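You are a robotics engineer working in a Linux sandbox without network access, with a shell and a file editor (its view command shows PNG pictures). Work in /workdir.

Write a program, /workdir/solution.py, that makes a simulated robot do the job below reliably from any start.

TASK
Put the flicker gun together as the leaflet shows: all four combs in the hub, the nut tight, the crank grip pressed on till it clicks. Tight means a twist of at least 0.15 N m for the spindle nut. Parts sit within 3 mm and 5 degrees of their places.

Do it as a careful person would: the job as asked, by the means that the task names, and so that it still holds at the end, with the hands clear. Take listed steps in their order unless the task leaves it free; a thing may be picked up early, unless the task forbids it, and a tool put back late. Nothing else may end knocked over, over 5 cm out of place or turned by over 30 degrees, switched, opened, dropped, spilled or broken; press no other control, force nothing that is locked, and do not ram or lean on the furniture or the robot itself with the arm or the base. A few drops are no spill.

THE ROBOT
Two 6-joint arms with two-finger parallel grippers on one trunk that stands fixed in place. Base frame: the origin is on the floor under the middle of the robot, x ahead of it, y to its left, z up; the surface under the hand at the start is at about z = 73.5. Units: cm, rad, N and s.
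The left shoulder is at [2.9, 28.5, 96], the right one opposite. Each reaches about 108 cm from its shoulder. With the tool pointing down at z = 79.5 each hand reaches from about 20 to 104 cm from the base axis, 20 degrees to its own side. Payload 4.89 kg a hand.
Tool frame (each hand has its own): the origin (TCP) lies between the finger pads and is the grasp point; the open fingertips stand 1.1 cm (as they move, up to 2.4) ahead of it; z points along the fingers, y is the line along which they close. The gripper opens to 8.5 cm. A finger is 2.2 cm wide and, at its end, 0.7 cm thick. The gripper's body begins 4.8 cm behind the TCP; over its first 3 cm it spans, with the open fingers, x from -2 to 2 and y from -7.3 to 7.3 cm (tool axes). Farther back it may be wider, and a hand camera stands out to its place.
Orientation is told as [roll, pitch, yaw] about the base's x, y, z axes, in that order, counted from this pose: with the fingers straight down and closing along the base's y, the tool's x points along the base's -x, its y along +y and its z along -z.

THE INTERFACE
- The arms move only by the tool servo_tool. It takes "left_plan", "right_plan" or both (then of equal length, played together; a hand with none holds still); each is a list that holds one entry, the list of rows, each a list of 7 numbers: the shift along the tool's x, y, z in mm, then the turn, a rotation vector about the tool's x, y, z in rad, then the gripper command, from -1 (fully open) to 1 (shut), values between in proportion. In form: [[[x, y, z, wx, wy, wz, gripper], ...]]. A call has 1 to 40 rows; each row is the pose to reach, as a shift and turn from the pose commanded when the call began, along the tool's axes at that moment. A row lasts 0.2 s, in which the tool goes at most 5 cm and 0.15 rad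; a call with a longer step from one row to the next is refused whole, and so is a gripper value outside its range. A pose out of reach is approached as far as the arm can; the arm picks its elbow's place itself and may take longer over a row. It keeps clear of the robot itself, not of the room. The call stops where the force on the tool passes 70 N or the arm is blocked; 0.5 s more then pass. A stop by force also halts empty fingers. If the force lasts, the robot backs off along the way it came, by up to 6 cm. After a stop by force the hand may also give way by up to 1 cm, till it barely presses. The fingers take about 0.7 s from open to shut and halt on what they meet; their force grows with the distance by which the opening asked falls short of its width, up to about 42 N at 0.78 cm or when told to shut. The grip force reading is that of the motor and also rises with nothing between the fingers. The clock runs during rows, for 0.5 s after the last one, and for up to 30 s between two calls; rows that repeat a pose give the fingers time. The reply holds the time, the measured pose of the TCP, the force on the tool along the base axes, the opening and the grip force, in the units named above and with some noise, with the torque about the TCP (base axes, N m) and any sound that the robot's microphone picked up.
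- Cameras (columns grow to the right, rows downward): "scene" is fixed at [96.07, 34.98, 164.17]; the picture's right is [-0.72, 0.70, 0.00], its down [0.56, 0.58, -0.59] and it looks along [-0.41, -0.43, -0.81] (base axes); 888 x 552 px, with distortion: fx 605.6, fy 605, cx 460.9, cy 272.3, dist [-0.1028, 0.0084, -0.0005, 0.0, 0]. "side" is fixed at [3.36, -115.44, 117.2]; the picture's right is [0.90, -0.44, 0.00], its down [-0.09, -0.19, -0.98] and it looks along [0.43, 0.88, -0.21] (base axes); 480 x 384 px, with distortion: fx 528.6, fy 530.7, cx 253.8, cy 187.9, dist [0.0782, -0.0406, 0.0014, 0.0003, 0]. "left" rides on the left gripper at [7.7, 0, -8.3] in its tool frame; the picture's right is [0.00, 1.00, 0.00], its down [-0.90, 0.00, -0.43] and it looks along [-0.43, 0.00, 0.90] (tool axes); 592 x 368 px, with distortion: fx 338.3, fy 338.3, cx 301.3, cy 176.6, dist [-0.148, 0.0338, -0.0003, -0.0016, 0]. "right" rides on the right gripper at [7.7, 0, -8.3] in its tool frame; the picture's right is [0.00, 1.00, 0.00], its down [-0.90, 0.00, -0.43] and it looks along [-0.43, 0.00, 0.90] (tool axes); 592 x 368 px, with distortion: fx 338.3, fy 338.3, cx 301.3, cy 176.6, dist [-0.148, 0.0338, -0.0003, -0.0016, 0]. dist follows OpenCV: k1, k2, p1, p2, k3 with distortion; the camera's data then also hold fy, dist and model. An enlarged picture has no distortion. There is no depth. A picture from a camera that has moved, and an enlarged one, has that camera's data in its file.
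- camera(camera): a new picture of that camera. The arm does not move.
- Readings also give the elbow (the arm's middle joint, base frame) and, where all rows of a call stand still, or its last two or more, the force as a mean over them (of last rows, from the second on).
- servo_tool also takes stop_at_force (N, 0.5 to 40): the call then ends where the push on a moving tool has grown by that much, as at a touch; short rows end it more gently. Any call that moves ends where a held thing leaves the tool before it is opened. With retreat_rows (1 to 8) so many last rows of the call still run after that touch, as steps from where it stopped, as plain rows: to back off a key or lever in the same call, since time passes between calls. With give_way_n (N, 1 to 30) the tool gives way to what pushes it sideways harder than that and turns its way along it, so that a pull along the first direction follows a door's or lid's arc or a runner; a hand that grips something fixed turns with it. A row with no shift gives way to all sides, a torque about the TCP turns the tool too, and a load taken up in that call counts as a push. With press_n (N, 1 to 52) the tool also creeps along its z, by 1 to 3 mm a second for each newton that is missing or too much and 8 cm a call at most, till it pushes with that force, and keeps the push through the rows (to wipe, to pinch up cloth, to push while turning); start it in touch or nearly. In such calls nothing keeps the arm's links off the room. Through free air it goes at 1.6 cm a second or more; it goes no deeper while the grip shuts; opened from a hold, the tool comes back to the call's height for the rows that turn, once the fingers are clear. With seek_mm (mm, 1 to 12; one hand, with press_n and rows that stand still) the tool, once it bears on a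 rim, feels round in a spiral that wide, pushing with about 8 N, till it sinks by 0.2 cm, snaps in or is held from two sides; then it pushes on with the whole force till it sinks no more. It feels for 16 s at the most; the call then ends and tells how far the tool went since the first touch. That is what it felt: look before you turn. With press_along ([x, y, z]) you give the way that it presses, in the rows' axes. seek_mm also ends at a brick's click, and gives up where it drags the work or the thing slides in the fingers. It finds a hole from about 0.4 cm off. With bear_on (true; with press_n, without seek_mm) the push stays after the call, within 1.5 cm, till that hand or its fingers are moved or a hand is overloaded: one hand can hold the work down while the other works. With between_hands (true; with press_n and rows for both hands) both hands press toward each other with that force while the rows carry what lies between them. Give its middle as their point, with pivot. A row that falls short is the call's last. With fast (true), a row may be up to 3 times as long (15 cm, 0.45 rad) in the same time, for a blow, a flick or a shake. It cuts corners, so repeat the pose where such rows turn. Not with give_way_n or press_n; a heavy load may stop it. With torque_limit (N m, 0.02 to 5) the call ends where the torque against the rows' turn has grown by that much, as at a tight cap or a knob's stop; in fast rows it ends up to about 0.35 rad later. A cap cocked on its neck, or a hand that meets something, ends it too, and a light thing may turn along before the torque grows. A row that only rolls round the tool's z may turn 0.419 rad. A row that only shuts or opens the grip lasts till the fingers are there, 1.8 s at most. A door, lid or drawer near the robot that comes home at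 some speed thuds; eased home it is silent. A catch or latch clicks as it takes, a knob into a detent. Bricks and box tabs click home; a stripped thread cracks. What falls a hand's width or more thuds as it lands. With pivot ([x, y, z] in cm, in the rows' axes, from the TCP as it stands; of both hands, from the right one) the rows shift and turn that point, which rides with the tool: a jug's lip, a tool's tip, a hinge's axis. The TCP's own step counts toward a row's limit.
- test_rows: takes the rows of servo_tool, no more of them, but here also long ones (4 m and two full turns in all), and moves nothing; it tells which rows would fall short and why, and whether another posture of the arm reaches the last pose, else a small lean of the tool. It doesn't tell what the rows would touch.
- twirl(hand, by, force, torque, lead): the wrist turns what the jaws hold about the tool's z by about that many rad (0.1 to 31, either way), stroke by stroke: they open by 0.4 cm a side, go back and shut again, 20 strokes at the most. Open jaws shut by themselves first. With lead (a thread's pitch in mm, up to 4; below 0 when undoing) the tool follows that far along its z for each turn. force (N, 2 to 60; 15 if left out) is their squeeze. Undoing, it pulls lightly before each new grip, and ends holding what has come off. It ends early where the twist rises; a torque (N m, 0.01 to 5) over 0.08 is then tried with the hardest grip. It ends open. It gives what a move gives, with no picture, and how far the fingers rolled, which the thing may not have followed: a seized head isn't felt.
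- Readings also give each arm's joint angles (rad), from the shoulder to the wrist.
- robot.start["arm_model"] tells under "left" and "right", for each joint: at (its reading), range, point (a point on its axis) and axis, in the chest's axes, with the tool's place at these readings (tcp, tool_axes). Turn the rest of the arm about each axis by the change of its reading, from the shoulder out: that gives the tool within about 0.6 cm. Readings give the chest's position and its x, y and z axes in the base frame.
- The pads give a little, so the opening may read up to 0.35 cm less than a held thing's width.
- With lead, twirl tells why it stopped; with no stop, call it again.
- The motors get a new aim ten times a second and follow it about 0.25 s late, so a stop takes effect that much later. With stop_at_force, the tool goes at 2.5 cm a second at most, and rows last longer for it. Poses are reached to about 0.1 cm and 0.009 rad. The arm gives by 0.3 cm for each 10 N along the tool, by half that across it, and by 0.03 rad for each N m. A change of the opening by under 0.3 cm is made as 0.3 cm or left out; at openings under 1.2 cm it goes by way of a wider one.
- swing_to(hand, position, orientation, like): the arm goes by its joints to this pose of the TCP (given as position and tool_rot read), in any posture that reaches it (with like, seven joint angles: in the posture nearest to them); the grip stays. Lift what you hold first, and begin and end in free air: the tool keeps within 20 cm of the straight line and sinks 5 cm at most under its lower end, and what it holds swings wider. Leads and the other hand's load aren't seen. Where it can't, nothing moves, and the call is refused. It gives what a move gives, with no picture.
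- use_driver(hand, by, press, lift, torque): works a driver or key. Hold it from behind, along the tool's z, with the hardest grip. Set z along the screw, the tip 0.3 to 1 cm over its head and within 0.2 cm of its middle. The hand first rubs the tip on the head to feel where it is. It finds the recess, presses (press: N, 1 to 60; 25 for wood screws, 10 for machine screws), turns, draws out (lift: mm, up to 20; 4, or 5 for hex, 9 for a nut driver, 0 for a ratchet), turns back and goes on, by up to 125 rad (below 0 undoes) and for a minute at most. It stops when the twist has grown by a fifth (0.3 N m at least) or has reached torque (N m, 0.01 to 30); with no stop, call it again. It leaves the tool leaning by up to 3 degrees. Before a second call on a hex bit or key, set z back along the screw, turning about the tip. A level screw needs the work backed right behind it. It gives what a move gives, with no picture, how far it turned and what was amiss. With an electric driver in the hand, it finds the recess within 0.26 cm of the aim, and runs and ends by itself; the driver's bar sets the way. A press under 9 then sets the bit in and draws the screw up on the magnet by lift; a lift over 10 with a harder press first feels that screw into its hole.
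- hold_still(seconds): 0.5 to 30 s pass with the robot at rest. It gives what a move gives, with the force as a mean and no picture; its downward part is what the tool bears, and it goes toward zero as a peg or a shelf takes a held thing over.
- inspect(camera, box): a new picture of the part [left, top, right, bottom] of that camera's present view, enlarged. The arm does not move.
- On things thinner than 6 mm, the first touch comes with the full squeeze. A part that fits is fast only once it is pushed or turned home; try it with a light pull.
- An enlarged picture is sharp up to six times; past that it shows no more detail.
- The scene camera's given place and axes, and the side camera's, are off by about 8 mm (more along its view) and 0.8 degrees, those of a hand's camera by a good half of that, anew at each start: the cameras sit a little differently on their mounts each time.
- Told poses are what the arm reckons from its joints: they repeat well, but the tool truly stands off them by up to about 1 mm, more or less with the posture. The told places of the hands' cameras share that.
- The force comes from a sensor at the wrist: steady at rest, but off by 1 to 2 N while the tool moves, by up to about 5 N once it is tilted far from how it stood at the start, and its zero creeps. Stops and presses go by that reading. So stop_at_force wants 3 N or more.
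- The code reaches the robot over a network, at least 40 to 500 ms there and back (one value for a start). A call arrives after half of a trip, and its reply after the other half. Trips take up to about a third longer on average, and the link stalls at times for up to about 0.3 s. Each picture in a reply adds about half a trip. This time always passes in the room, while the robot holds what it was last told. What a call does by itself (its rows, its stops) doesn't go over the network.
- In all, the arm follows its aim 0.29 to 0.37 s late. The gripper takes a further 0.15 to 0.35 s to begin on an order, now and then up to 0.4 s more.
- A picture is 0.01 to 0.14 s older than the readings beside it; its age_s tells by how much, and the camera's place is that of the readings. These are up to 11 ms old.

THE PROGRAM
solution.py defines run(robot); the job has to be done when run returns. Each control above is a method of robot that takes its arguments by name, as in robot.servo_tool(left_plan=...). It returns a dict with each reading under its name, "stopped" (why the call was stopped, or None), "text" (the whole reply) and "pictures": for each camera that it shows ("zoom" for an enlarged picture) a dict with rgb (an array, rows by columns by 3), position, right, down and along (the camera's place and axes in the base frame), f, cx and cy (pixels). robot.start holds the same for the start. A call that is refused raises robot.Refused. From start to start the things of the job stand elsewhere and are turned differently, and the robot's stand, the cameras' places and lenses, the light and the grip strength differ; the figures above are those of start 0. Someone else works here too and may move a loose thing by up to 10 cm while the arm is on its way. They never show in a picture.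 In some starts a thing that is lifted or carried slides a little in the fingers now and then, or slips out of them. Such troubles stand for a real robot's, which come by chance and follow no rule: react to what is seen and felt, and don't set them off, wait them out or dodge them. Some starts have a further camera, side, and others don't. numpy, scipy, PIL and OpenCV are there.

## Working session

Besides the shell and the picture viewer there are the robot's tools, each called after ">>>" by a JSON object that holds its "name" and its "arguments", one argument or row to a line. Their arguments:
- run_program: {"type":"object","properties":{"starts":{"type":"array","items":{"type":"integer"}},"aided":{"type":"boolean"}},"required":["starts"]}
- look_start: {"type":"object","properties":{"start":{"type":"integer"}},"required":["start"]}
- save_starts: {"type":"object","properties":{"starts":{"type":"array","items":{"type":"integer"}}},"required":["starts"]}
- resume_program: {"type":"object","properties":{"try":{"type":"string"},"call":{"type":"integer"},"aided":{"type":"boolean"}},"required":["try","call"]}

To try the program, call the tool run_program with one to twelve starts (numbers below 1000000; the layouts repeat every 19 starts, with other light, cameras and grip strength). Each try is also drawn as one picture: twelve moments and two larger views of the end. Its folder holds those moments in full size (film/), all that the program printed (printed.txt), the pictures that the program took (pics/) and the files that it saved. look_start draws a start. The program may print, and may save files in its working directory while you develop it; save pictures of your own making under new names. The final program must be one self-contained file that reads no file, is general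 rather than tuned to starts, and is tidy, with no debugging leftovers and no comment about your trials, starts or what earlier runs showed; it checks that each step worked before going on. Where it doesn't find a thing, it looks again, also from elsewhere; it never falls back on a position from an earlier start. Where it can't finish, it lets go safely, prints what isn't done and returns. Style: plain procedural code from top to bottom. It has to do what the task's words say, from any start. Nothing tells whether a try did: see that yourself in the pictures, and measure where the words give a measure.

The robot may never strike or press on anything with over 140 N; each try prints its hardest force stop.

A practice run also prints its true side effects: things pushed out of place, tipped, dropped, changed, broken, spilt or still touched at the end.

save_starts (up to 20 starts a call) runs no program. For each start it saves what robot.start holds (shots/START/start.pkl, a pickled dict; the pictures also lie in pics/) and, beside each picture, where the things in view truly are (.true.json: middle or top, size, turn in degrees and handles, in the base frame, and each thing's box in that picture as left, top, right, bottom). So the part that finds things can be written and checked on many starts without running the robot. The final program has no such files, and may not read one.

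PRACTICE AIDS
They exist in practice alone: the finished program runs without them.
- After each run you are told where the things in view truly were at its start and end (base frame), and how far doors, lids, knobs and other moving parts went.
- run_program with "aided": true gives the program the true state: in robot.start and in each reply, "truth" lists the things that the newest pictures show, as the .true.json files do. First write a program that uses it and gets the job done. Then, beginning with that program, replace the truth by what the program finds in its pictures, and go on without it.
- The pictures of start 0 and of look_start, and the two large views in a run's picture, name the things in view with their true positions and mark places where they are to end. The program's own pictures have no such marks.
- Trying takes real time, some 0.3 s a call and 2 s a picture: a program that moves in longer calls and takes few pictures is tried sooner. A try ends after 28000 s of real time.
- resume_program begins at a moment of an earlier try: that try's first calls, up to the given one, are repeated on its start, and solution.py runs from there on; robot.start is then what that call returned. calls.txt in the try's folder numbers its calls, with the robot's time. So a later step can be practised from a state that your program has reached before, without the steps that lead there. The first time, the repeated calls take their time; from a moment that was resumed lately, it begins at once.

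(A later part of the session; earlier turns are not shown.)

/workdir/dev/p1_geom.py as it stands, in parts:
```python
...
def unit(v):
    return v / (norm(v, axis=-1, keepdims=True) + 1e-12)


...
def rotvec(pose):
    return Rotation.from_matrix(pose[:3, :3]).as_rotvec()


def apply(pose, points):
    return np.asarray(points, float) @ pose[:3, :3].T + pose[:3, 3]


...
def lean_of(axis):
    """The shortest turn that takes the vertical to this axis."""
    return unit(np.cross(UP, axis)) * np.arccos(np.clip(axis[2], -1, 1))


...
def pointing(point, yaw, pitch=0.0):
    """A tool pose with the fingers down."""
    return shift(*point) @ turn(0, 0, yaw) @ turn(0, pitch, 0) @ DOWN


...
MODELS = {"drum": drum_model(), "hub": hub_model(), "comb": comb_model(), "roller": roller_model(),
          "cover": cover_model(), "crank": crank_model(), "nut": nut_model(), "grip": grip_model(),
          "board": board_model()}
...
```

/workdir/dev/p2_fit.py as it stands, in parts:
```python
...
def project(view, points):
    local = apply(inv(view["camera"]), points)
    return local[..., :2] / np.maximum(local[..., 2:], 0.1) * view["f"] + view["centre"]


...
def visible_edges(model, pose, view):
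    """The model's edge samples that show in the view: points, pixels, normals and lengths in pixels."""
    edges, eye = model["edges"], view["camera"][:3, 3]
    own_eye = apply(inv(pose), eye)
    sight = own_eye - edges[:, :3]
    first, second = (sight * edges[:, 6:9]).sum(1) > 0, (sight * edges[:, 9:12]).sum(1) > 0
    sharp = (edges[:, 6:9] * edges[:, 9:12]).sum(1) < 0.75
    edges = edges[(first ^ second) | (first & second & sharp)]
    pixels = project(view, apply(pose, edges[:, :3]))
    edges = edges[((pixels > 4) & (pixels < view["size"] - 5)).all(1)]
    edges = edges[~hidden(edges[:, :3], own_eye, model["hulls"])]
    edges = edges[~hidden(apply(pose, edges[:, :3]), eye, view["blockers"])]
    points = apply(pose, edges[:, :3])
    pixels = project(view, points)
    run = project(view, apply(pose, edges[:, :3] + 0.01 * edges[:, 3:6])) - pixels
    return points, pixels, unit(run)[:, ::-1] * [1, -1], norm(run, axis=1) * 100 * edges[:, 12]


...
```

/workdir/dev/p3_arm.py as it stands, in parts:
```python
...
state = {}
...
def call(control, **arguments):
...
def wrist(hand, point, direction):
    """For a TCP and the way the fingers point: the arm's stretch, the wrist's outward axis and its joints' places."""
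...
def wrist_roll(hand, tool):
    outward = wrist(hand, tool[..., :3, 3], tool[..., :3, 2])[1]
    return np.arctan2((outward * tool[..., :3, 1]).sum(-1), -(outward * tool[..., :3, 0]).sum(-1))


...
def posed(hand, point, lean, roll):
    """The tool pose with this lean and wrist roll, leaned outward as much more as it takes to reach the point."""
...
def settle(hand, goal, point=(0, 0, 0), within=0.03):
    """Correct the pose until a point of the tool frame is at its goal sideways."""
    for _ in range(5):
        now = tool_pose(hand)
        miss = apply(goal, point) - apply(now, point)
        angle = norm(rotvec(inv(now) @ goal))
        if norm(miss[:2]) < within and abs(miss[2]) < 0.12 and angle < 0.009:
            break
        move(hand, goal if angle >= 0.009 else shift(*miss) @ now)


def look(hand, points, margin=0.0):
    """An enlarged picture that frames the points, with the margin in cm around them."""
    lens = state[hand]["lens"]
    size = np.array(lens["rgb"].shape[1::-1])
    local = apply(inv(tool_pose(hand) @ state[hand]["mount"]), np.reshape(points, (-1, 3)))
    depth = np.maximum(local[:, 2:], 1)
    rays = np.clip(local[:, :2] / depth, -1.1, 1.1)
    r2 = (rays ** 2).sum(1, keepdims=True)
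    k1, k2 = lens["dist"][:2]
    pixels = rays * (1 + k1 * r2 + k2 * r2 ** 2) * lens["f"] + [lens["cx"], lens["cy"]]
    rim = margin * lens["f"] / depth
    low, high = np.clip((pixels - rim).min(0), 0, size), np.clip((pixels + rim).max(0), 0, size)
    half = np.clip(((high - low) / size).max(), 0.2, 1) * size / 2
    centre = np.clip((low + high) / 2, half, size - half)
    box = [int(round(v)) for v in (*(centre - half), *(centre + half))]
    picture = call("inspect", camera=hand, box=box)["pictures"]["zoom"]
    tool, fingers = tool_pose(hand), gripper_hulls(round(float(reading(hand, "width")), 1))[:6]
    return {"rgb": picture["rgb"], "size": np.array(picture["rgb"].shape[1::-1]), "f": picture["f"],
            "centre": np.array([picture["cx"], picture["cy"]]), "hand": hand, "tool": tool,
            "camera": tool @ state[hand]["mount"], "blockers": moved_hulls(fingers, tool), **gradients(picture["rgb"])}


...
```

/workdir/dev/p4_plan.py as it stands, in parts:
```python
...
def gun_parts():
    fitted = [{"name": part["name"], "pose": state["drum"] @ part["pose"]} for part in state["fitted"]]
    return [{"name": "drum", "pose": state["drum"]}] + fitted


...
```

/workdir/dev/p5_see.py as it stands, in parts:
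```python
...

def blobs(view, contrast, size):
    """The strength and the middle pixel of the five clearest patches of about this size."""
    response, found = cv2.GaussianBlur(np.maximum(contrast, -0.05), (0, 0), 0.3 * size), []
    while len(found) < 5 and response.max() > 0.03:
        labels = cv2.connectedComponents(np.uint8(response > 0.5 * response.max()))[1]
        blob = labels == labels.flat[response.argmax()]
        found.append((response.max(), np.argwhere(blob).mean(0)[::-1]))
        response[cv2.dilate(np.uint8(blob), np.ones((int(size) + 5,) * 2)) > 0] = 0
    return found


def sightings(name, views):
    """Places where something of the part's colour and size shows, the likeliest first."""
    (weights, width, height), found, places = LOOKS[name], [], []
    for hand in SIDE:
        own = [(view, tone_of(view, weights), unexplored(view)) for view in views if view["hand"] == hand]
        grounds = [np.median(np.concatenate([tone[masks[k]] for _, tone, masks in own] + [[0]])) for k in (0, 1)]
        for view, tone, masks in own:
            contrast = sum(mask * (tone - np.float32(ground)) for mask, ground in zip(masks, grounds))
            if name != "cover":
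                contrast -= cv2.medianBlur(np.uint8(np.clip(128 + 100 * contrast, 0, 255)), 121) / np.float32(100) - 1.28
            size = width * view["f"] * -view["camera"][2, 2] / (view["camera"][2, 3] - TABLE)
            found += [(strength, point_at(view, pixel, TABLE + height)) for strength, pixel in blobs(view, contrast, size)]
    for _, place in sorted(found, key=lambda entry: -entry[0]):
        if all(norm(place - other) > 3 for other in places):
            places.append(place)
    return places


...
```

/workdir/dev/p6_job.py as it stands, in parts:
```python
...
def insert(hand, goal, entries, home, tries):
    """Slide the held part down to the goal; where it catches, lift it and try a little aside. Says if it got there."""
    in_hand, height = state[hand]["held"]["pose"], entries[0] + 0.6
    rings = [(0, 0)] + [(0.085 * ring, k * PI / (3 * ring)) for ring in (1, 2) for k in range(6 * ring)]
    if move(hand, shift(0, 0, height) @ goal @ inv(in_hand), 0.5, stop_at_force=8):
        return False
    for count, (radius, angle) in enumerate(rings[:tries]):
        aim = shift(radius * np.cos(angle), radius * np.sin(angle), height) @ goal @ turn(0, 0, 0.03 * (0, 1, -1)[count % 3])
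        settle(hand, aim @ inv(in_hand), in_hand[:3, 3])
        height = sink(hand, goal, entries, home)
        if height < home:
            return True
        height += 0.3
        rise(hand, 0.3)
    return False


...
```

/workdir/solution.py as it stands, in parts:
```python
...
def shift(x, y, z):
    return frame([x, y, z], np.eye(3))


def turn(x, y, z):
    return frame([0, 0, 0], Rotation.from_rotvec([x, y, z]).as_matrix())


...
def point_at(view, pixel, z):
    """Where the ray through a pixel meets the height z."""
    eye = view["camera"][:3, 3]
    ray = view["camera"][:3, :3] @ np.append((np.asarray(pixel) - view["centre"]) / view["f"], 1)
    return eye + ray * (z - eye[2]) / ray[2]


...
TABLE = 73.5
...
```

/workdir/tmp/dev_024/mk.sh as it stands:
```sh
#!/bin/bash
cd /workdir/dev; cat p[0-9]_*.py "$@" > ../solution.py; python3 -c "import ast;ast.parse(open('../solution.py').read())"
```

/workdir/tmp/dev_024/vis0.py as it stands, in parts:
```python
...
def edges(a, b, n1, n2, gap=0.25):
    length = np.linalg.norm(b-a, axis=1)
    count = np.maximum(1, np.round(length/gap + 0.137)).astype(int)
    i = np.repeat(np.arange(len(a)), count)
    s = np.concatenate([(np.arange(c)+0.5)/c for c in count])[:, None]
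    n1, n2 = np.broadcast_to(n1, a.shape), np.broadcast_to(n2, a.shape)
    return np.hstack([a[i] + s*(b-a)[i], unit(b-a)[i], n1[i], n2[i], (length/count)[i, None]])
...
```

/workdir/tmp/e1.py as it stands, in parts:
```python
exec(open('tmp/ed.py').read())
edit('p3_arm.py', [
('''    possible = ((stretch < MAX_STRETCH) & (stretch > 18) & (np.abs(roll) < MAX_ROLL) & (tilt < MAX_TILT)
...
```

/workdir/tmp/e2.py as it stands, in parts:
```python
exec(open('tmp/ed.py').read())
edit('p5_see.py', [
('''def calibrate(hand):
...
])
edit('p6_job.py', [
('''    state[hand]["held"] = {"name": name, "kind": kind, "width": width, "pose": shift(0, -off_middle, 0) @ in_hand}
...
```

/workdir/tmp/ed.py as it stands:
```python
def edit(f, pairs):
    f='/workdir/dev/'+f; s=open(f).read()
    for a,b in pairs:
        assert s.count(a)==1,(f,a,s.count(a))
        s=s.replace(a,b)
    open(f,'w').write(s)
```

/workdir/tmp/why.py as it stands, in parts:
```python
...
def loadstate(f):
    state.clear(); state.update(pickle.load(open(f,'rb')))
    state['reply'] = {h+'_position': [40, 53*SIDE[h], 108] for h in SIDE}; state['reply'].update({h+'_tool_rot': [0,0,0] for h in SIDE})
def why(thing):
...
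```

```bash
cd /workdir; python3 - <<'E'
exec(open('tmp/ed.py').read())
edit('p5_see.py', [
('''                contrast -= cv2.medianBlur(np.uint8(np.clip(128 + 100 * contrast, 0, 255)), 121) / np.float32(100) - 1.28
''', '''                shade = cv2.medianBlur(np.uint8(np.clip(128 + 100 * contrast, 0, 255)), 121)
                contrast -= (np.float32(shade) - 128) / 100
'''),
('''            found += [(strength, point_at(view, pixel, TABLE + height)) for strength, pixel in blobs(view, contrast, size)]
''', '''            found += [(strength, point_at(view, pixel, TABLE + height)) for strength, pixel in blobs(contrast, size)]
'''),
('def blobs(view, contrast, size):', 'def blobs(contrast, size):'),
])
edit('p6_job.py', [
('''        aim = shift(radius * np.cos(angle), radius * np.sin(angle), height) @ goal @ turn(0, 0, 0.03 * (0, 1, -1)[count % 3])
''', '''        twist = turn(0, 0, 0.03 * (0, 1, -1)[count % 3])
        aim = shift(radius * np.cos(angle), radius * np.sin(angle), height) @ goal @ twist
''')])
E
awk 'length > 120 {print FILENAME": "FNR": "length}' dev/p*.py; dev/mk.sh; python3 - <<'E'
import ast,re,builtins
src=open('/workdir/solution.py').read(); t=ast.parse(src)
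names=[n.name for n in t.body if isinstance(n,(ast.FunctionDef,ast.ClassDef))]+[x.id for n in t.body if isinstance(n,ast.Assign) for tt in n.targets for x in ast.walk(tt) if isinstance(x,ast.Name)]
for n in t.body:
    if isinstance(n,(ast.Import,ast.ImportFrom)): names+=[a.asname or a.name for a in n.names]
loads=[x.id for x in ast.walk(t) if isinstance(x,ast.Name) and isinstance(x.ctx,ast.Load)]
print('unused globals',[n for n in names if n not in loads])
for f in [n for n in t.body if isinstance(n,ast.FunctionDef)]:
    st={x.id for x in ast.walk(f) if isinstance(x,ast.Name) and isinstance(x.ctx,ast.Store)}|{a.arg for x in ast.walk(f) if isinstance(x,ast.arguments) for a in x.args+([x.vararg] if x.vararg else [])+([x.kwarg] if x.kwarg else [])}
    ld={x.id for x in ast.walk(f) if isinstance(x,ast.Name) and isinstance(x.ctx,ast.Load)}
    un=[n for n in st-ld if n!='_']; und=[n for n in ld-st if n not in names and not hasattr(builtins,n) and n not in('refusal','trouble')]
    sh=[n for n in st if n in names]
    if un or und or sh: print(f.name,'unused',un,'undefined',und,'shadows',sh)
E
python3 tmp/rank.py cover,hub,grip,roller,nut,crank runs/025_start105 runs/025_start100
```

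```text
unused globals []
sample_edges unused [] undefined [] shadows ['gap']
solid unused [] undefined [] shadows ['gap']
prism unused [] undefined [] shadows ['gap']
line unused [] undefined [] shadows ['gap']
visible_edges unused [] undefined [] shadows ['run']
look unused [] undefined [] shadows ['box']
gun_parts unused [] undefined [] shadows ['fitted']
025_start105 cover 0 hub 0 grip 0 roller 0 nut 0 crank 2
025_start100 cover 0 hub 0 grip 0 roller 0 nut 0 crank 2
```

```bash
cd /workdir; python3 - <<'E'
import re
exec(open('tmp/ed.py').read())
s=open('dev/p1_geom.py').read(); s=re.sub(r'\bgap\b','step',s); open('dev/p1_geom.py','w').write(s)
edit('p2_fit.py', [('''    run = project(view, apply(pose, edges[:, :3] + 0.01 * edges[:, 3:6])) - pixels
    return points, pixels, unit(run)[:, ::-1] * [1, -1], norm(run, axis=1) * 100 * edges[:, 12]''','''    course = project(view, apply(pose, edges[:, :3] + 0.01 * edges[:, 3:6])) - pixels
    return points, pixels, unit(course)[:, ::-1] * [1, -1], norm(course, axis=1) * 100 * edges[:, 12]''')])
edit('p3_arm.py', [('''    box = [int(round(v)) for v in (*(centre - half), *(centre + half))]
    picture = call("inspect", camera=hand, box=box)''','''    bounds = [int(round(v)) for v in (*(centre - half), *(centre + half))]
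    picture = call("inspect", camera=hand, box=bounds)''')])
edit('p4_plan.py', [('''    fitted = [{"name": part["name"], "pose": state["drum"] @ part["pose"]} for part in state["fitted"]]
    return [{"name": "drum", "pose": state["drum"]}] + fitted''','''    parts = [{"name": part["name"], "pose": state["drum"] @ part["pose"]} for part in state["fitted"]]
    return [{"name": "drum", "pose": state["drum"]}] + parts''')])
E
grep -n "step" dev/p1_geom.py | head -20; awk 'length > 120 {print FILENAME": "FNR": "length}' dev/p*.py; dev/mk.sh dbg.py; python3 -c "exec(open('/workdir/solution.py').read()); print(len(MODELS))"
```

```text
107:def sample_edges(a, b, n1, n2, step):
109:    count = np.ceil(length / step).astype(int)
120:def solid(rings, step=0.25, foot=True, top=True):
125:    edges = [sample_edges(ring, ahead[k], faces[k], faces[k + 1], step) for k, ring in enumerate(rings)]
126:    edges += [sample_edges(rings[k], rings[k + 1], np.roll(n, 1, 0), n, step) for k, n in enumerate(sides)]
130:def prism(outline, z0, z1, step=0.25):
131:    return solid([at_height(outline, z0), at_height(outline, z1)], step)
138:def line(points, normal, step=0.25):
141:    return {"edges": sample_edges(points[:-1], points[1:], normal, normal / 2, step), "hulls": []}
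190:    pins = [lathe([(0.3, 0.3), (0.3, 9.7), (0.15, 10.0)], x, y, 16, step=0.4) for x, y in (ROLLER_PIN, OTHER_PIN)]
9
```

>>> {"name": "run_program", "arguments": {
  "starts": [105,110,111,112,113,114,115,116,117,118,119,120],
  "aided": true
}}

```text
start 105: the program ran to its end; ended at 1118 s after 426 calls; force stops 0; side effects: none; picture: runs/026_start105/film.png
truly, at the start (base frame, cm): slotted hub middle [46.6, -6.8, 77.7], turned -68.0 degrees; spring comb middle [72.0, -21.8, 78.5], turned -90.0 degrees; spring comb middle [72.0, -33.8, 78.5], turned -90.0 degrees; spring comb middle [79.5, -21.8, 78.5], turned -90.0 degrees; spring comb middle [79.5, -33.8, 78.5], turned -90.0 degrees; flick roller middle [61.0, -31.0, 78.6], turned -90.0 degrees; side cover middle [76.5, 29.2, 76.0], turned -1.0 degrees; crank middle [57.6, 24.7, 75.9], turned -3.0 degrees; spindle nut middle [47.6, 19.2, 74.3], turned 32.0 degrees; crank grip middle [59.1, -24.7, 75.8], turned 18.0 degrees; gun drum middle [68.9, -1.6, 81.1], turned -90.0 degrees; flicker gun work board middle [70.0, 1.0, 74.9], turned -90.0 degrees; leaflet middle [99.7, 8.0, 86.8], turned -91.0 degrees
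truly, at the end (base frame, cm): slotted hub middle [70.6, 1.1, 78.9], turned -90.0 degrees; spring comb middle [66.8, 1.1, 78.9], turned 180.0 degrees; spring comb middle [70.5, -2.7, 78.9], turned -90.0 degrees; spring comb middle [70.6, 4.8, 78.9], turned 90.0 degrees; spring comb middle [74.3, 1.1, 78.9], turned 0.0 degrees; flick roller middle [64.4, 4.5, 78.9], turned 0.0 degrees; side cover middle [69.0, 1.1, 84.1], turned -90.0 degrees; crank middle [73.5, 1.0, 86.1], turned 0.0 degrees; spindle nut middle [70.6, 1.0, 87.6], turned -131.0 degrees; crank grip middle [76.7, 1.0, 88.5], turned 119.0 degrees
The flicker gun is put together.

start 110: the program ran to its end; ended at 1313 s after 509 calls; force stops 0; side effects: none; picture: runs/026_start110/film.png
truly, at the start (base frame, cm): slotted hub middle [71.1, -29.1, 78.6], turned 99.0 degrees; spring comb middle [82.0, -31.8, 78.5], turned -90.0 degrees; spring comb middle [82.0, -43.8, 78.5], turned -90.0 degrees; spring comb middle [89.5, -31.8, 78.5], turned -90.0 degrees; spring comb middle [89.5, -43.8, 78.5], turned -90.0 degrees; flick roller middle [71.0, -41.0, 78.6], turned -90.0 degrees; side cover middle [86.9, 17.9, 76.0], turned 24.0 degrees; crank middle [66.8, 20.2, 75.5], turned -179.0 degrees; spindle nut middle [66.5, 28.7, 75.2], turned 164.0 degrees; crank grip middle [63.2, -50.1, 75.8], turned 167.0 degrees; gun drum middle [78.9, -11.6, 81.1], turned -90.0 degrees; flicker gun work board middle [80.0, -9.0, 74.9], turned -90.0 degrees
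truly, at the end (base frame, cm): slotted hub middle [80.6, -8.9, 78.9], turned 89.0 degrees; spring comb middle [80.5, -12.7, 78.9], turned -91.0 degrees; spring comb middle [76.8, -8.9, 78.9], turned 179.0 degrees; spring comb middle [80.6, -5.1, 78.9], turned 89.0 degrees; spring comb middle [84.3, -9.0, 78.9], turned -1.0 degrees; flick roller middle [74.4, -5.5, 78.9], turned 17.0 degrees; side cover middle [79.0, -8.9, 84.1], turned -90.0 degrees; crank middle [83.4, -8.9, 86.1], turned -1.0 degrees; spindle nut middle [80.5, -8.9, 87.6], turned -26.0 degrees; crank grip middle [86.7, -9.0, 88.5], turned 125.0 degrees
While fitting the nut: the nut is no longer where it was seen.
The flicker gun is put together.

start 111: the program ran to its end; ended at 1242 s after 435 calls; force stops 0; side effects: none; picture: runs/026_start111/film.png
truly, at the start (base frame, cm): slotted hub middle [50.1, -3.3, 78.6], turned 81.0 degrees; spring comb middle [67.0, -26.8, 78.5], turned -90.0 degrees; spring comb middle [67.0, -38.8, 78.5], turned -90.0 degrees; spring comb middle [74.5, -26.8, 78.5], turned -90.0 degrees; spring comb middle [74.5, -38.8, 78.5], turned -90.0 degrees; flick roller middle [56.0, -36.0, 78.6], turned -90.0 degrees; side cover middle [71.9, 29.7, 76.0], turned -51.0 degrees; crank middle [53.4, 34.3, 75.5], turned 171.0 degrees; spindle nut middle [32.6, 21.0, 74.3], turned -38.0 degrees; crank grip middle [50.5, -41.1, 75.8], turned -47.0 degrees; gun drum middle [63.9, -6.6, 81.1], turned -90.0 degrees; flicker gun work board middle [65.0, -4.0, 74.9], turned -90.0 degrees
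truly, at the end (base frame, cm): slotted hub middle [65.5, -4.1, 78.9], turned 89.0 degrees; spring comb middle [65.4, -7.8, 78.9], turned -91.0 degrees; spring comb middle [61.7, -4.1, 78.9], turned 179.0 degrees; spring comb middle [65.6, -0.3, 78.9], turned 89.0 degrees; spring comb middle [69.3, -4.1, 78.9], turned -1.0 degrees; flick roller middle [59.4, -0.6, 78.9], turned 16.0 degrees; side cover middle [63.9, -4.1, 84.1], turned -90.0 degrees; crank middle [68.4, -4.1, 86.1], turned -1.0 degrees; spindle nut middle [65.5, -4.0, 87.6], turned 166.0 degrees; crank grip middle [71.7, -4.1, 88.5], turned 106.0 degrees
The flicker gun is put together.

start 112: the program ran to its end; ended at 1205 s after 434 calls; force stops 0; side effects: none; picture: runs/026_start112/film.png
truly, at the start (base frame, cm): slotted hub middle [54.2, -33.1, 78.6], turned 94.0 degrees; spring comb middle [67.0, -11.8, 78.5], turned -90.0 degrees; spring comb middle [67.0, -23.8, 78.5], turned -90.0 degrees; spring comb middle [74.5, -11.8, 78.5], turned -90.0 degrees; spring comb middle [74.5, -23.8, 78.5], turned -90.0 degrees; flick roller middle [56.0, -21.0, 78.6], turned -90.0 degrees; side cover middle [67.1, 35.0, 76.0], turned 159.0 degrees; crank middle [50.6, 49.2, 75.5], turned -104.0 degrees; spindle nut middle [45.5, 6.6, 74.6], turned -63.0 degrees; crank grip middle [58.8, -25.4, 75.8], turned -51.0 degrees; gun drum middle [63.9, 8.4, 81.1], turned -90.0 degrees; flicker gun work board middle [65.0, 11.0, 74.9], turned -90.0 degrees
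truly, at the end (base frame, cm): slotted hub middle [65.6, 11.0, 78.9], turned 91.0 degrees; spring comb middle [65.6, 7.3, 78.9], turned -89.0 degrees; spring comb middle [61.8, 11.0, 78.9], turned -179.0 degrees; spring comb middle [69.4, 11.1, 78.9], turned 1.0 degrees; spring comb middle [65.5, 14.8, 78.9], turned 91.0 degrees; flick roller middle [59.4, 14.5, 78.9], turned -16.0 degrees; side cover middle [64.0, 11.0, 84.1], turned -90.0 degrees; crank middle [68.5, 11.0, 86.1], turned 0.0 degrees; spindle nut middle [65.6, 11.0, 87.6], turned 131.0 degrees; crank grip middle [71.7, 11.0, 88.5], turned -149.0 degrees
The flicker gun is put together.

start 113: the program ran to its end; ended at 1364 s after 513 calls; force stops 0; side effects: none; picture: runs/026_start113/film.png
truly, at the start (base frame, cm): slotted hub middle [50.8, 6.5, 77.7], turned 89.0 degrees; spring comb middle [77.0, -11.8, 78.5], turned -90.0 degrees; spring comb middle [77.0, -23.8, 78.5], turned -90.0 degrees; spring comb middle [84.5, -11.9, 78.5], turned -90.0 degrees; spring comb middle [84.5, -23.9, 78.5], turned -90.0 degrees; flick roller middle [66.0, -21.0, 78.6], turned -90.0 degrees; side cover middle [83.6, 43.0, 76.0], turned -2.0 degrees; crank middle [59.5, 31.0, 75.5], turned -81.0 degrees; spindle nut middle [61.7, 1.8, 75.2], turned 1.0 degrees; crank grip middle [63.2, -7.9, 75.8], turned -42.0 degrees; gun drum middle [73.9, 8.4, 81.1], turned -90.0 degrees; flicker gun work board middle [75.0, 11.0, 74.9], turned -90.0 degrees
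truly, at the end (base frame, cm): slotted hub middle [75.5, 11.0, 78.9], turned 90.0 degrees; spring comb middle [79.3, 11.0, 78.9], turned 0.0 degrees; spring comb middle [75.6, 14.8, 78.9], turned 90.0 degrees; spring comb middle [75.5, 7.3, 78.9], turned -90.0 degrees; spring comb middle [71.7, 11.0, 78.9], turned -180.0 degrees; flick roller middle [69.3, 14.4, 78.9], turned 0.0 degrees; side cover middle [73.9, 11.0, 84.1], turned -89.0 degrees; crank middle [78.4, 11.0, 86.1], turned 0.0 degrees; spindle nut middle [75.5, 11.0, 87.6], turned 162.0 degrees; crank grip middle [81.6, 11.0, 88.5], turned -178.0 degrees
While fitting the cover: the held part slipped from the fingers.
The flicker gun is put together.

start 114: the program ran to its end; ended at 1097 s after 424 calls; force stops 0; side effects: none; picture: runs/026_start114/film.png
truly, at the start (base frame, cm): slotted hub middle [44.0, -16.5, 77.7], turned 80.0 degrees; spring comb middle [67.0, -26.8, 78.5], turned -90.0 degrees; spring comb middle [67.0, -38.8, 78.5], turned -90.0 degrees; spring comb middle [74.5, -26.8, 78.5], turned -90.0 degrees; spring comb middle [74.5, -38.8, 78.5], turned -90.0 degrees; flick roller middle [56.0, -36.0, 78.6], turned -90.0 degrees; side cover middle [65.5, 26.2, 76.0], turned -113.0 degrees; crank middle [45.8, 12.3, 75.2], turned -78.0 degrees; spindle nut middle [48.6, 22.3, 75.2], turned 175.0 degrees; crank grip middle [56.8, -22.2, 75.8], turned -120.0 degrees; gun drum middle [63.9, -6.6, 81.1], turned -90.0 degrees; flicker gun work board middle [65.0, -4.0, 74.9], turned -90.0 degrees
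truly, at the end (base frame, cm): slotted hub middle [65.5, -3.9, 78.9], turned 89.0 degrees; spring comb middle [61.7, -3.8, 78.9], turned 179.0 degrees; spring comb middle [65.4, -7.6, 78.9], turned -91.0 degrees; spring comb middle [65.6, -0.1, 78.9], turned 89.0 degrees; spring comb middle [69.3, -3.9, 78.9], turned -1.0 degrees; flick roller middle [59.4, -0.5, 78.9], turned 15.0 degrees; side cover middle [63.9, -3.8, 84.1], turned -90.0 degrees; crank middle [68.4, -3.9, 86.1], turned 0.0 degrees; spindle nut middle [65.5, -3.9, 87.6], turned 2.0 degrees; crank grip middle [71.7, -3.9, 88.5], turned -135.0 degrees
The flicker gun is put together.

start 115: the program ran to its end; ended at 1338 s after 467 calls; force stops 0; side effects: none; picture: runs/026_start115/film.png
truly, at the start (base frame, cm): slotted hub middle [48.6, -16.6, 78.6], turned 53.0 degrees; spring comb middle [67.0, -26.8, 78.5], turned -90.0 degrees; spring comb middle [67.0, -38.8, 78.5], turned -90.0 degrees; spring comb middle [74.5, -26.8, 78.5], turned -90.0 degrees; spring comb middle [74.5, -38.8, 78.5], turned -90.0 degrees; flick roller middle [56.0, -36.0, 78.6], turned -90.0 degrees; side cover middle [70.4, 22.1, 76.0], turned -78.0 degrees; crank middle [50.0, 22.1, 76.3], turned 111.0 degrees; spindle nut middle [48.4, 33.0, 75.2], turned 57.0 degrees; crank grip middle [51.5, -42.3, 75.8], turned 45.0 degrees; gun drum middle [63.9, -6.6, 81.1], turned -90.0 degrees; flicker gun work board middle [65.0, -4.0, 74.9], turned -90.0 degrees
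truly, at the end (base frame, cm): slotted hub middle [65.6, -3.9, 78.9], turned 92.0 degrees; spring comb middle [65.8, -7.7, 78.9], turned -88.0 degrees; spring comb middle [61.8, -4.1, 78.9], turned -178.0 degrees; spring comb middle [65.5, -0.1, 78.9], turned 92.0 degrees; spring comb middle [69.4, -3.8, 78.9], turned 2.0 degrees; flick roller middle [59.5, -0.6, 78.9], turned 16.0 degrees; side cover middle [64.0, -4.0, 84.1], turned -90.0 degrees; crank middle [68.5, -4.0, 86.1], turned 0.0 degrees; spindle nut middle [65.6, -3.9, 87.6], turned -172.0 degrees; crank grip middle [71.7, -4.0, 88.5], turned 106.0 degrees
The flicker gun is put together.

start 116: the program ran to its end; ended at 1472 s after 530 calls; force stops 0; side effects: none; picture: runs/026_start116/film.png
truly, at the start (base frame, cm): slotted hub middle [58.7, -11.5, 78.6], turned -48.0 degrees; spring comb middle [67.0, -11.8, 78.5], turned -90.0 degrees; spring comb middle [67.0, -23.8, 78.5], turned -90.0 degrees; spring comb middle [74.5, -11.8, 78.5], turned -90.0 degrees; spring comb middle [74.5, -23.8, 78.5], turned -90.0 degrees; flick roller middle [56.0, -21.0, 78.6], turned -90.0 degrees; side cover middle [70.8, 45.0, 76.0], turned 15.0 degrees; crank middle [49.3, 49.1, 75.5], turned -139.0 degrees; spindle nut middle [54.5, 24.7, 75.2], turned -144.0 degrees; crank grip middle [45.4, -27.9, 75.2], turned -124.0 degrees; gun drum middle [63.9, 8.4, 81.1], turned -90.0 degrees; flicker gun work board middle [65.0, 11.0, 74.9], turned -90.0 degrees
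truly, at the end (base frame, cm): slotted hub middle [65.6, 11.0, 78.9], turned 1.0 degrees; spring comb middle [61.8, 10.9, 78.9], turned -179.0 degrees; spring comb middle [65.7, 7.2, 78.9], turned -89.0 degrees; spring comb middle [69.4, 11.1, 78.9], turned 1.0 degrees; spring comb middle [65.5, 14.8, 78.9], turned 91.0 degrees; flick roller middle [59.5, 14.5, 78.9], turned -17.0 degrees; side cover middle [64.0, 11.0, 84.1], turned -90.0 degrees; crank middle [68.5, 10.9, 86.1], turned -1.0 degrees; spindle nut middle [65.6, 11.0, 87.6], turned 75.0 degrees; crank grip middle [71.7, 10.9, 88.5], turned 159.0 degrees
While fitting the hub: the fingers read 0.0 cm, so they don't hold the hub properly.
The flicker gun is put together.

start 117: the program ran to its end; ended at 1295 s after 427 calls; force stops 0; side effects: none; picture: runs/026_start117/film.png
truly, at the start (base frame, cm): slotted hub middle [40.7, -9.2, 77.7], turned -50.0 degrees; spring comb middle [67.0, -21.8, 78.5], turned -90.0 degrees; spring comb middle [67.0, -33.8, 78.5], turned -90.0 degrees; spring comb middle [74.5, -21.8, 78.5], turned -90.0 degrees; spring comb middle [74.5, -33.8, 78.5], turned -90.0 degrees; flick roller middle [56.0, -31.0, 78.6], turned -90.0 degrees; side cover middle [68.4, 28.4, 76.0], turned -87.0 degrees; crank middle [55.2, 38.2, 75.5], turned -85.0 degrees; spindle nut middle [33.2, 14.9, 74.3], turned -22.0 degrees; crank grip middle [55.0, -45.8, 75.4], turned -169.0 degrees; gun drum middle [63.9, -1.6, 81.1], turned -90.0 degrees; flicker gun work board middle [65.0, 1.0, 74.9], turned -90.0 degrees; leaflet middle [95.9, 5.5, 86.8], turned -88.0 degrees
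truly, at the end (base frame, cm): slotted hub middle [65.5, 0.9, 78.9], turned -90.0 degrees; spring comb middle [65.5, -2.9, 78.9], turned -90.0 degrees; spring comb middle [61.8, 0.9, 78.9], turned -180.0 degrees; spring comb middle [65.5, 4.6, 78.9], turned 90.0 degrees; spring comb middle [69.3, 0.8, 78.9], turned 0.0 degrees; flick roller middle [59.4, 4.3, 78.9], turned 6.0 degrees; side cover middle [64.0, 0.8, 84.1], turned -90.0 degrees; crank middle [68.5, 0.8, 86.1], turned -1.0 degrees; spindle nut middle [65.6, 0.9, 87.6], turned -158.0 degrees; crank grip middle [71.7, 0.8, 88.5], turned -138.0 degrees
The flicker gun is put together.

start 118: the program ran to its end; ended at 1980 s after 821 calls; force stops 0; side effects: none; picture: runs/026_start118/film.png
truly, at the start (base frame, cm): slotted hub middle [70.4, -7.6, 78.6], turned 173.0 degrees; spring comb middle [82.0, -11.9, 78.5], turned -90.0 degrees; spring comb middle [82.0, -23.9, 78.5], turned -90.0 degrees; spring comb middle [89.5, -11.9, 78.5], turned -90.0 degrees; spring comb middle [89.5, -23.9, 78.5], turned -90.0 degrees; flick roller middle [71.0, -21.0, 78.6], turned -90.0 degrees; side cover middle [85.6, 36.2, 76.0], turned -76.0 degrees; crank middle [66.5, 35.5, 76.2], turned 31.0 degrees; spindle nut middle [72.2, 23.8, 75.2], turned -91.0 degrees; crank grip middle [67.6, -26.6, 75.8], turned -43.0 degrees; gun drum middle [78.9, 8.4, 81.1], turned -90.0 degrees; flicker gun work board middle [80.0, 11.0, 74.9], turned -90.0 degrees
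truly, at the end (base frame, cm): slotted hub middle [80.5, 10.9, 78.9], turned -180.0 degrees; spring comb middle [80.4, 14.6, 78.9], turned 90.0 degrees; spring comb middle [84.2, 10.9, 78.9], turned 0.0 degrees; spring comb middle [80.5, 7.1, 78.9], turned -90.0 degrees; spring comb middle [76.7, 10.8, 78.9], turned -180.0 degrees; flick roller middle [74.3, 14.3, 78.9], turned -16.0 degrees; side cover middle [78.8, 10.8, 84.1], turned -90.0 degrees; crank middle [83.4, 10.8, 86.1], turned -1.0 degrees; spindle nut middle [80.4, 10.9, 87.6], turned 177.0 degrees; crank grip middle [86.6, 10.8, 88.5], turned -176.0 degrees
While fitting the comb: the comb catches on its way to its seat.
The flicker gun is put together.

start 119: the program ran to its end; ended at 1252 s after 479 calls; force stops 0; side effects: none; picture: runs/026_start119/film.png
truly, at the start (base frame, cm): slotted hub middle [63.5, -25.7, 78.6], turned 149.0 degrees; spring comb middle [77.0, -26.8, 78.5], turned -90.0 degrees; spring comb middle [77.0, -38.8, 78.5], turned -90.0 degrees; spring comb middle [84.5, -26.9, 78.5], turned -90.0 degrees; spring comb middle [84.5, -38.9, 78.5], turned -90.0 degrees; flick roller middle [66.0, -36.0, 78.6], turned -90.0 degrees; side cover middle [82.2, 32.3, 75.9], turned 151.0 degrees; crank middle [65.7, 16.6, 75.5], turned 72.0 degrees; spindle nut middle [41.8, 5.9, 74.3], turned -129.0 degrees; crank grip middle [57.2, -42.6, 75.7], turned 124.0 degrees; gun drum middle [73.9, -6.6, 81.1], turned -90.0 degrees; flicker gun work board middle [75.0, -4.0, 74.9], turned -90.0 degrees
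truly, at the end (base frame, cm): slotted hub middle [75.5, -4.0, 78.9], turned -180.0 degrees; spring comb middle [71.7, -4.0, 78.9], turned -180.0 degrees; spring comb middle [75.4, -7.8, 78.9], turned -90.0 degrees; spring comb middle [75.5, -0.2, 78.9], turned 90.0 degrees; spring comb middle [79.2, -4.0, 78.9], turned 0.0 degrees; flick roller middle [69.3, -0.6, 78.9], turned 15.0 degrees; side cover middle [73.8, -4.0, 84.1], turned -90.0 degrees; crank middle [78.4, -4.0, 86.1], turned 0.0 degrees; spindle nut middle [75.5, -4.0, 87.6], turned 91.0 degrees; crank grip middle [81.6, -4.0, 88.5], turned -55.0 degrees
While fitting the grip: the grip is no longer where it was seen.
The flicker gun is put together.

start 120: the program ran to its end; ended at 1215 s after 448 calls; force stops 0; side effects: none; picture: runs/026_start120/film.png
truly, at the start (base frame, cm): slotted hub middle [68.1, -23.6, 78.6], turned 150.0 degrees; spring comb middle [77.0, -21.8, 78.5], turned -90.0 degrees; spring comb middle [77.0, -33.8, 78.5], turned -90.0 degrees; spring comb middle [84.5, -21.9, 78.5], turned -90.0 degrees; spring comb middle [84.5, -33.9, 78.5], turned -90.0 degrees; flick roller middle [66.0, -31.0, 78.6], turned -90.0 degrees; side cover middle [82.0, 33.1, 76.0], turned -118.0 degrees; crank middle [56.9, 35.7, 75.5], turned -168.0 degrees; spindle nut middle [66.9, 28.6, 75.2], turned -59.0 degrees; crank grip middle [65.4, -42.1, 75.8], turned 66.0 degrees; gun drum middle [73.9, -1.6, 81.1], turned -90.0 degrees; flicker gun work board middle [75.0, 1.0, 74.9], turned -90.0 degrees
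truly, at the end (base frame, cm): slotted hub middle [75.5, 1.1, 78.9], turned 180.0 degrees; spring comb middle [71.7, 1.1, 78.9], turned 180.0 degrees; spring comb middle [75.6, 4.8, 78.9], turned 90.0 degrees; spring comb middle [79.3, 1.1, 78.9], turned 0.0 degrees; spring comb middle [75.5, -2.7, 78.9], turned -90.0 degrees; flick roller middle [69.4, 4.5, 78.9], turned -151.0 degrees; side cover middle [73.9, 1.1, 84.1], turned -91.0 degrees; crank middle [78.4, 1.0, 86.1], turned -1.0 degrees; spindle nut middle [75.5, 1.1, 87.6], turned 143.0 degrees; crank grip middle [81.7, 0.9, 88.5], turned 104.0 degrees
The flicker gun is put together.
```

```bash
cd /workdir; n=$(grep -n "catches" runs/026_start118/log.txt | cut -d: -f1); awk -v n=$n 'NR>n-62 && NR<n+12' runs/026_start118/log.txt | cut -c1-190 | awk '!/lower/ || ++k%3==1'; echo; grep -B8 -A2 "fingers read" runs/026_start116/log.txt | cut -c1-200
```

```text
[541|644|c220]    lower True [0.36 0.11 8.71] lean 0.8 -1.8 head 2.0 F [ 1.  -0.7  0. ] w 0.2
[555|668|c229]    lower True [0.30 0.17 8.72] lean 0.9 -1.4 head -1.7 F [ 0.8 -0.7  0.7] w 0.2
[577|702|c244]    lower True [0.14 0.05 8.71] lean 0.7 -1.7 head 1.4 F [ 0.5 -0.8  0.5] w 0.2
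[599|738|c259]    lower True [0.31 0.03 8.72] lean 0.8 -1.8 head 0.1 F [ 0.6 -0.6  0.9] w 0.2
[612|763|c268]    hold q 0.87 [0.37 -0.01 -0.34] lean -0.1 -2.8 head 0.0 w 0.2 believed [84.9  11.16 93.41] [([84.8, 11.1, 93.5], 0.0, 8)] v071 cpu 2
[612|765|c269]    check_seat gun q 0.65 change [0.00 -0.00 -0.00] lean -0.0 -0.0 head -0.0 v072
[629|786|c277]    lower True [0.65 0.31 8.40] lean 2.2 -4.1 head 0.0 F [ 0.7 -0.3  1.3] w 0.2
[650|817|c292]    lower True [0.66 0.41 8.41] lean 2.3 -3.9 head -1.5 F [ 0.6 -0.4  0.6] w 0.2
[671|848|c307]    lower True [0.48 0.20 8.38] lean 1.6 -3.5 head 1.9 F [ 0.5 -0.8  0.2] w 0.2
[692|880|c322]    lower True [0.55 0.24 8.40] lean 1.8 -3.7 head -0.1 F [ 0.1 -0.5  1.1] w 0.2
[703|895|c330]    hold q 0.82 [-0.01 0.00 0.00] lean 0.0 0.1 head 0.1 w 0.2 believed [84.93 11.33 93.74] [([84.9, 11.3, 93.8], 0.0, 7)] v074 cpu 1
[703|898|c331]    check_seat gun q 0.66 change [-0.03 0.03 -0.00] lean -0.0 -0.0 head -0.0 v075
[729|933|c346]    lower True [0.62 0.27 8.39] lean 2.2 -3.4 head 1.8 F [ 0.8 -0.6  0.7] w 0.2
[743|959|c355]    lower True [0.55 0.36 8.39] lean 1.9 -3.6 head -1.8 F [ 0.5 -0.6  0.5] w 0.2
[764|993|c370]    lower True [0.48 0.27 8.38] lean 1.6 -3.4 head 1.4 F [ 0.6 -0.7  0.8] w 0.2
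[778|1017|c379]    lower True [0.47 0.31 8.36] lean 1.9 -3.5 head -1.9 F [ 0.8 -0.6  0.7] w 0.2
[799|1050|c394]    lower True [0.76 0.31 8.40] lean 1.9 -3.8 head 1.7 F [ 0.8 -0.1  0.5] w 0.2
[813|1075|c403]    lower True [0.86 0.40 8.41] lean 2.0 -4.4 head -2.2 F [ 1.  -0.4  0.7] w 0.2
[835|1110|c418]    lower True [0.62 0.46 8.41] lean 1.9 -3.7 head 1.7 F [ 0.8 -1.2  0.7] w 0.2
[856|1145|c433]    lower True [0.42 0.44 8.39] lean 2.0 -3.5 head -0.1 F [ 0.3 -0.9  0.4] w 0.2
[870|1171|c442]    lower True [0.33 0.27 8.36] lean 2.0 -3.3 head 1.9 F [ 0.9 -0.2  1. ] w 0.2
[891|1219|c457]    lower True [0.56 0.05 8.53] lean 2.1 -3.7 head 0.4 F [ 0.6 -0.2  1.1] w 0.2
[913|1254|c472]    lower True [0.70 0.11 8.54] lean 1.9 -3.7 head -1.7 F [ 1.7 -0.1  0.7] w 0.2
[930|1282|c482] TROUBLE the comb catches on its way to its seat < put_on<place_part<install<assemble<run
[939|1295|c488]    hold q 0.63 [-0.19 0.00 0.34] lean 0.1 1.6 head 0.0 w 0.2 believed [ 82.   -23.77  93.92] [([81.9, -24.0, 93.4], -91.0, 6)] v077 cpu 1
[959|1336|c495]    lower True [-0.03 -0.01 0.68] lean -0.3 0.1 head 0.0 F [ 1.  -0.1  1.4] w 0.2
[999|1375|c517]    find_gun gun q 0.68 change [-0.01 -0.17 -0.02] lean 0.0 -0.0 head 1.8 v082
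[999|1376|c517]    find_gun gun q 0.62 change [-0.00 -0.17 -0.02] lean 0.0 -0.0 head 1.7 v082
[1017|1389|c522]    inspect_gun gun q 0.77 change [-0.05 0.03 0.05] lean -0.0 0.0 head -1.9 v088
[1017|1390|c522]    inspect_gun gun q 0.72 change [-0.05 0.03 0.05] lean -0.0 0.0 head -1.9 v088
[1017|1390|c522]      again hub q 0.82 [0.03 -0.04 0.01] lean -0.1 -0.2 head -0.3 
[1017|1391|c522]    survey board q 0.54 change [0.01 -0.16 -0.00] lean -0.0 -0.0 head -0.2 v086
[1038|1407|c529]    search cover q 0.95 at [84.  35.  75.2] centre [85.6  36.23 75.97] tilt 0 true [([85.5, 36.2, 76.0], -76.0, 0)] v090
[1053|1417|c534]    search grip q 0.88 at [ 67.6 -26.6  76.8] centre [ 67.62 -26.63  75.88] tilt 82 true [([67.6, -26.7, 75.8], -43.0, 82)] v092
[1062|1425|c538]    search roller q 0.92 at [ 71.6 -19.6  78.6] centre [ 71.   -21.02  78.61] tilt 0 true [([71.0, -21.0, 78.6], -90.0, 0)] v094

[196|147|c87]    search comb q 0.74 at [ 74.5 -11.9  78.6] centre [ 74.52 -11.88  78.52] tilt 2 true [([74.5, -11.8, 78.5], -90.0, 2)] v035
[203|155|c91]    search comb q 0.70 at [ 74.6 -23.9  78.6] centre [ 74.49 -23.82  78.66] tilt 2 true [([74.5, -23.8, 78.5], -90.0, 2)] v037
[234|277|c98]    search crank q 0.85 at [49.1 49.  75.6] centre [49.27 49.12 75.5 ] tilt 0 true [([49.3, 49.1, 75.5], -139.0, 0)] v039
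[234|277|c98] surveyed board [64.95 10.95 74.53] lean -0.0 -0.0 head 0.2 missing []
[234|285|c98]    plan direct right hub cost 0.8 grasp [-0.00 0.00 8.81] lean -0.0 -0.0 head -41.9 | pick tilt 0 str 50.7 roll 0.32 | put tilt 0 str 69.6 roll -0.28 cpu 2.8
[251|297|c103]    take hub q 0.88 change [0.01 -0.01 0.05] lean -0.3 -0.1 head 0.5 v041
[259|303|c107]    take hub q 0.91 change [0.04 -0.04 -0.04] lean -0.1 0.0 head 0.2 v042
[265|308|c109]    lower False [ 58.67 -11.49  83.29] F [-0.2 -1.   0.5] w 6.6
[267|309|c110] TROUBLE the fingers read 0.0 cm, so they don't hold the hub properly < check_width<take<place_part<install<assemble<run
[306|339|c133]    find_gun gun q 0.72 change [-0.01 0.04 0.00] lean -0.0 0.0 head 0.0 v047
[306|339|c133]    find_gun gun q 0.59 change [-0.01 0.04 0.00] lean -0.0 0.0 head 0.0 v047
```

```bash
cd /workdir; n=$(grep -n "catches" runs/026_start118/log.txt | cut -d: -f1); awk -v n=$n 'NR>n-72 && NR<n-56' runs/026_start118/log.txt | cut -c1-220; awk -v n=$n 'NR>n+12 && NR<n+36' runs/026_start118/log.txt | grep -vE "search|again" | cut -c1-220
```

```text
[476|567|c187]    measured comb q 0.69 [-0.04 0.03 0.01] lean -0.2 0.4 head -1.1 [([76.7, 10.9, 78.9], 179.0, 1)]
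[476|567|c187] == comb
[476|568|c187]    plan direct right comb cost 1.9 grasp [2.68 0.00 9.00] lean 0.0 -15.5 head 0.0 | pick tilt 13 str 69.1 roll 1.71 | put tilt 15 str 79.3 roll 0.47 cpu 0.1
[487|575|c191]    take comb q 0.74 change [-0.02 -0.01 -0.06] lean -0.2 -0.0 head -0.1 v065
[496|581|c195]    take comb q 0.65 change [0.01 0.07 0.01] lean -0.2 0.0 head -0.1 v066
[502|585|c197]    lower False [ 81.97 -24.47  83.21] F [0.3 0.3 1.3] w 2.0
[514|605|c204]    hold q 0.81 [0.39 0.11 -0.14] lean 0.2 -2.9 head -0.1 w 0.2 believed [84.61 11.09 93.66] [([84.6, 11.0, 93.7], 0.0, 5)] v068 cpu 2
[514|607|c205]    check_seat gun q 0.65 change [0.05 0.11 0.00] lean -0.0 -0.0 head -0.0 v069
[528|624|c212]    lower True [0.22 0.08 8.74] lean 0.9 -1.6 head -0.3 F [ 1.  -0.7  0.3] w 0.2
[531|630|c213]    lower True [0.21 0.07 8.74] lean 0.9 -1.6 head -0.3 F [ 1.  -0.6  0.4] w 0.2
[541|644|c220]    lower True [0.36 0.11 8.71] lean 0.8 -1.8 head 2.0 F [ 1.  -0.7  0. ] w 0.2
[543|649|c221]    lower True [0.34 0.11 8.71] lean 0.9 -1.8 head 2.0 F [ 0.4 -1.2  0.4] w 0.2
[553|663|c228]    lower True [0.35 0.19 8.72] lean 0.9 -1.4 head -1.7 F [ 0.6 -0.5  0.5] w 0.2
[555|668|c229]    lower True [0.30 0.17 8.72] lean 0.9 -1.4 head -1.7 F [ 0.8 -0.7  0.7] w 0.2
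[565|681|c236]    lower True [0.19 0.15 8.73] lean 0.8 -1.8 head -0.1 F [ 0.8 -0.1  0.5] w 0.2
[1146|1508|c561] surveyed board [79.90 10.78 74.40] lean -0.0 -0.0 head -0.2 missing []
[1146|1508|c561]    plan direct right comb cost 1.9 grasp [2.68 0.00 9.00] lean 0.0 -15.5 head 0.0 | pick tilt 13 str 69.2 roll 1.72 | put tilt 15 str 79.3 roll 0.48 cpu 0.1
[1162|1518|c566]    take comb q 0.71 change [-0.03 0.01 -0.07] lean 0.0 0.1 head 0.1 v104
[1172|1524|c570]    take comb q 0.69 change [0.01 0.08 -0.00] lean -0.1 -0.1 head -0.2 v105
[1179|1529|c572]    lower False [ 81.98 -24.69  83.05] F [0.1 0.2 0.6] w 2.0
[1191|1548|c579]    hold q 0.69 [0.08 0.06 0.20] lean -0.0 -0.6 head 0.0 w 0.2 believed [84.4  10.99 93.8 ] [([84.4, 10.9, 93.8], 0.0, 3)] v107 cpu 2
[1191|1551|c580]    check_seat gun q 0.72 change [-0.05 0.14 -0.00] lean -0.0 0.0 head 0.1 v108
[1215|1591|c588]    lower True [0.04 0.06 -0.00] lean -0.1 0.3 head 0.3 F [ 1.4 -0.1  0.3] w 0.2
[1231|1603|c595]    inspect_gun gun q 0.78 change [0.06 -0.09 -0.03] lean 0.0 0.0 head 0.1 v110
[1231|1604|c595]    inspect_gun gun q 0.75 change [0.06 -0.09 -0.03] lean 0.0 0.0 head 0.1 v110
[1231|1605|c595]    measured comb q 0.66 [-0.00 0.00 -0.01] lean -0.1 -0.1 head 0.2 [([84.3, 11.0, 78.9], 0.0, 1)]
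[1231|1606|c595] == comb
[1231|1606|c595]    plan direct left comb cost 2.5 grasp [2.68 0.00 9.00] lean 0.0 -15.5 head 0.0 | pick tilt 13 str 80.1 roll 1.14 | put tilt 15 str 71.5 roll -1.84 cpu 0.1
[1251|1618|c600]    inspect_gun gun q 0.73 change [-0.02 -0.01 -0.04] lean -0.0 -0.0 head 0.4 v112
[1251|1619|c600]    inspect_gun gun q 0.63 change [-0.02 -0.01 -0.04] lean 0.0 -0.0 head 0.5 v112
[1262|1627|c604]    take comb q 0.72 change [-0.05 -0.01 -0.02] lean 0.1 0.1 head 0.6 v114
[1272|1633|c608]    take comb q 0.79 change [0.02 -0.01 0.02] lean -0.2 0.1 head -0.0 v115
[1280|1637|c611]    lower False [ 82.04 -12.45  83.28] F [ 0.9  1.3 -0.7] w 2.03
```

```bash
cd /workdir; python3 - <<'E'
exec(open('tmp/ed.py').read())
edit('p3_arm.py', [('''    """Correct the pose until a point of the tool frame is at its goal sideways."""
''', '''    """Correct the pose until a point of the tool frame is at its goal sideways, leaned if the reach asks for it."""
    leaned = posed(hand, goal[:3, 3], lean_of(-goal[:3, 2]), wrist_roll(hand, goal))
    goal = shift(*(apply(goal, point) - apply(leaned, point))) @ leaned
''')])
E
python3 - <<'E'
exec(open('/workdir/tmp/why.py').read().split("if __name__")[0])
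loadstate('/workdir/runs/026_start118/state_c187.pkl')
for x,p in ((60,0),(60,0.4),(85,0.2),(88,0.0),(90,0.1)):
    goal=pointing([x,11,92],0.3,-p); point=np.array([1,0,9.0]); hand='right'
    leaned = posed(hand, goal[:3, 3], lean_of(-goal[:3, 2]), wrist_roll(hand, goal))
    g2 = shift(*(apply(goal, point) - apply(leaned, point))) @ leaned
    print(x,p,'stretch %.1f -> %.1f'%(wrist(hand,goal[:3,3],goal[:3,2])[0],wrist(hand,g2[:3,3],g2[:3,2])[0]),'angle %.4f'%norm(rotvec(inv(goal)@g2)),(apply(g2,point)-apply(goal,point)).round(4))
E
dev/mk.sh dbg.py; awk 'length > 120 {print FILENAME": "FNR": "length}' dev/p*.py
```

```text
60 0 stretch 67.6 -> 67.6 angle 0.0000 [0. 0. 0.]
60 0.4 stretch 58.6 -> 58.6 angle 0.0000 [0. 0. 0.]
85 0.2 stretch 81.7 -> 81.0 angle 0.0200 [0. 0. 0.]
88 0.0 stretch 89.0 -> 78.5 angle 0.3150 [0. 0. 0.]
90 0.1 stretch 88.2 -> 78.6 angle 0.2950 [0. 0. 0.]
```

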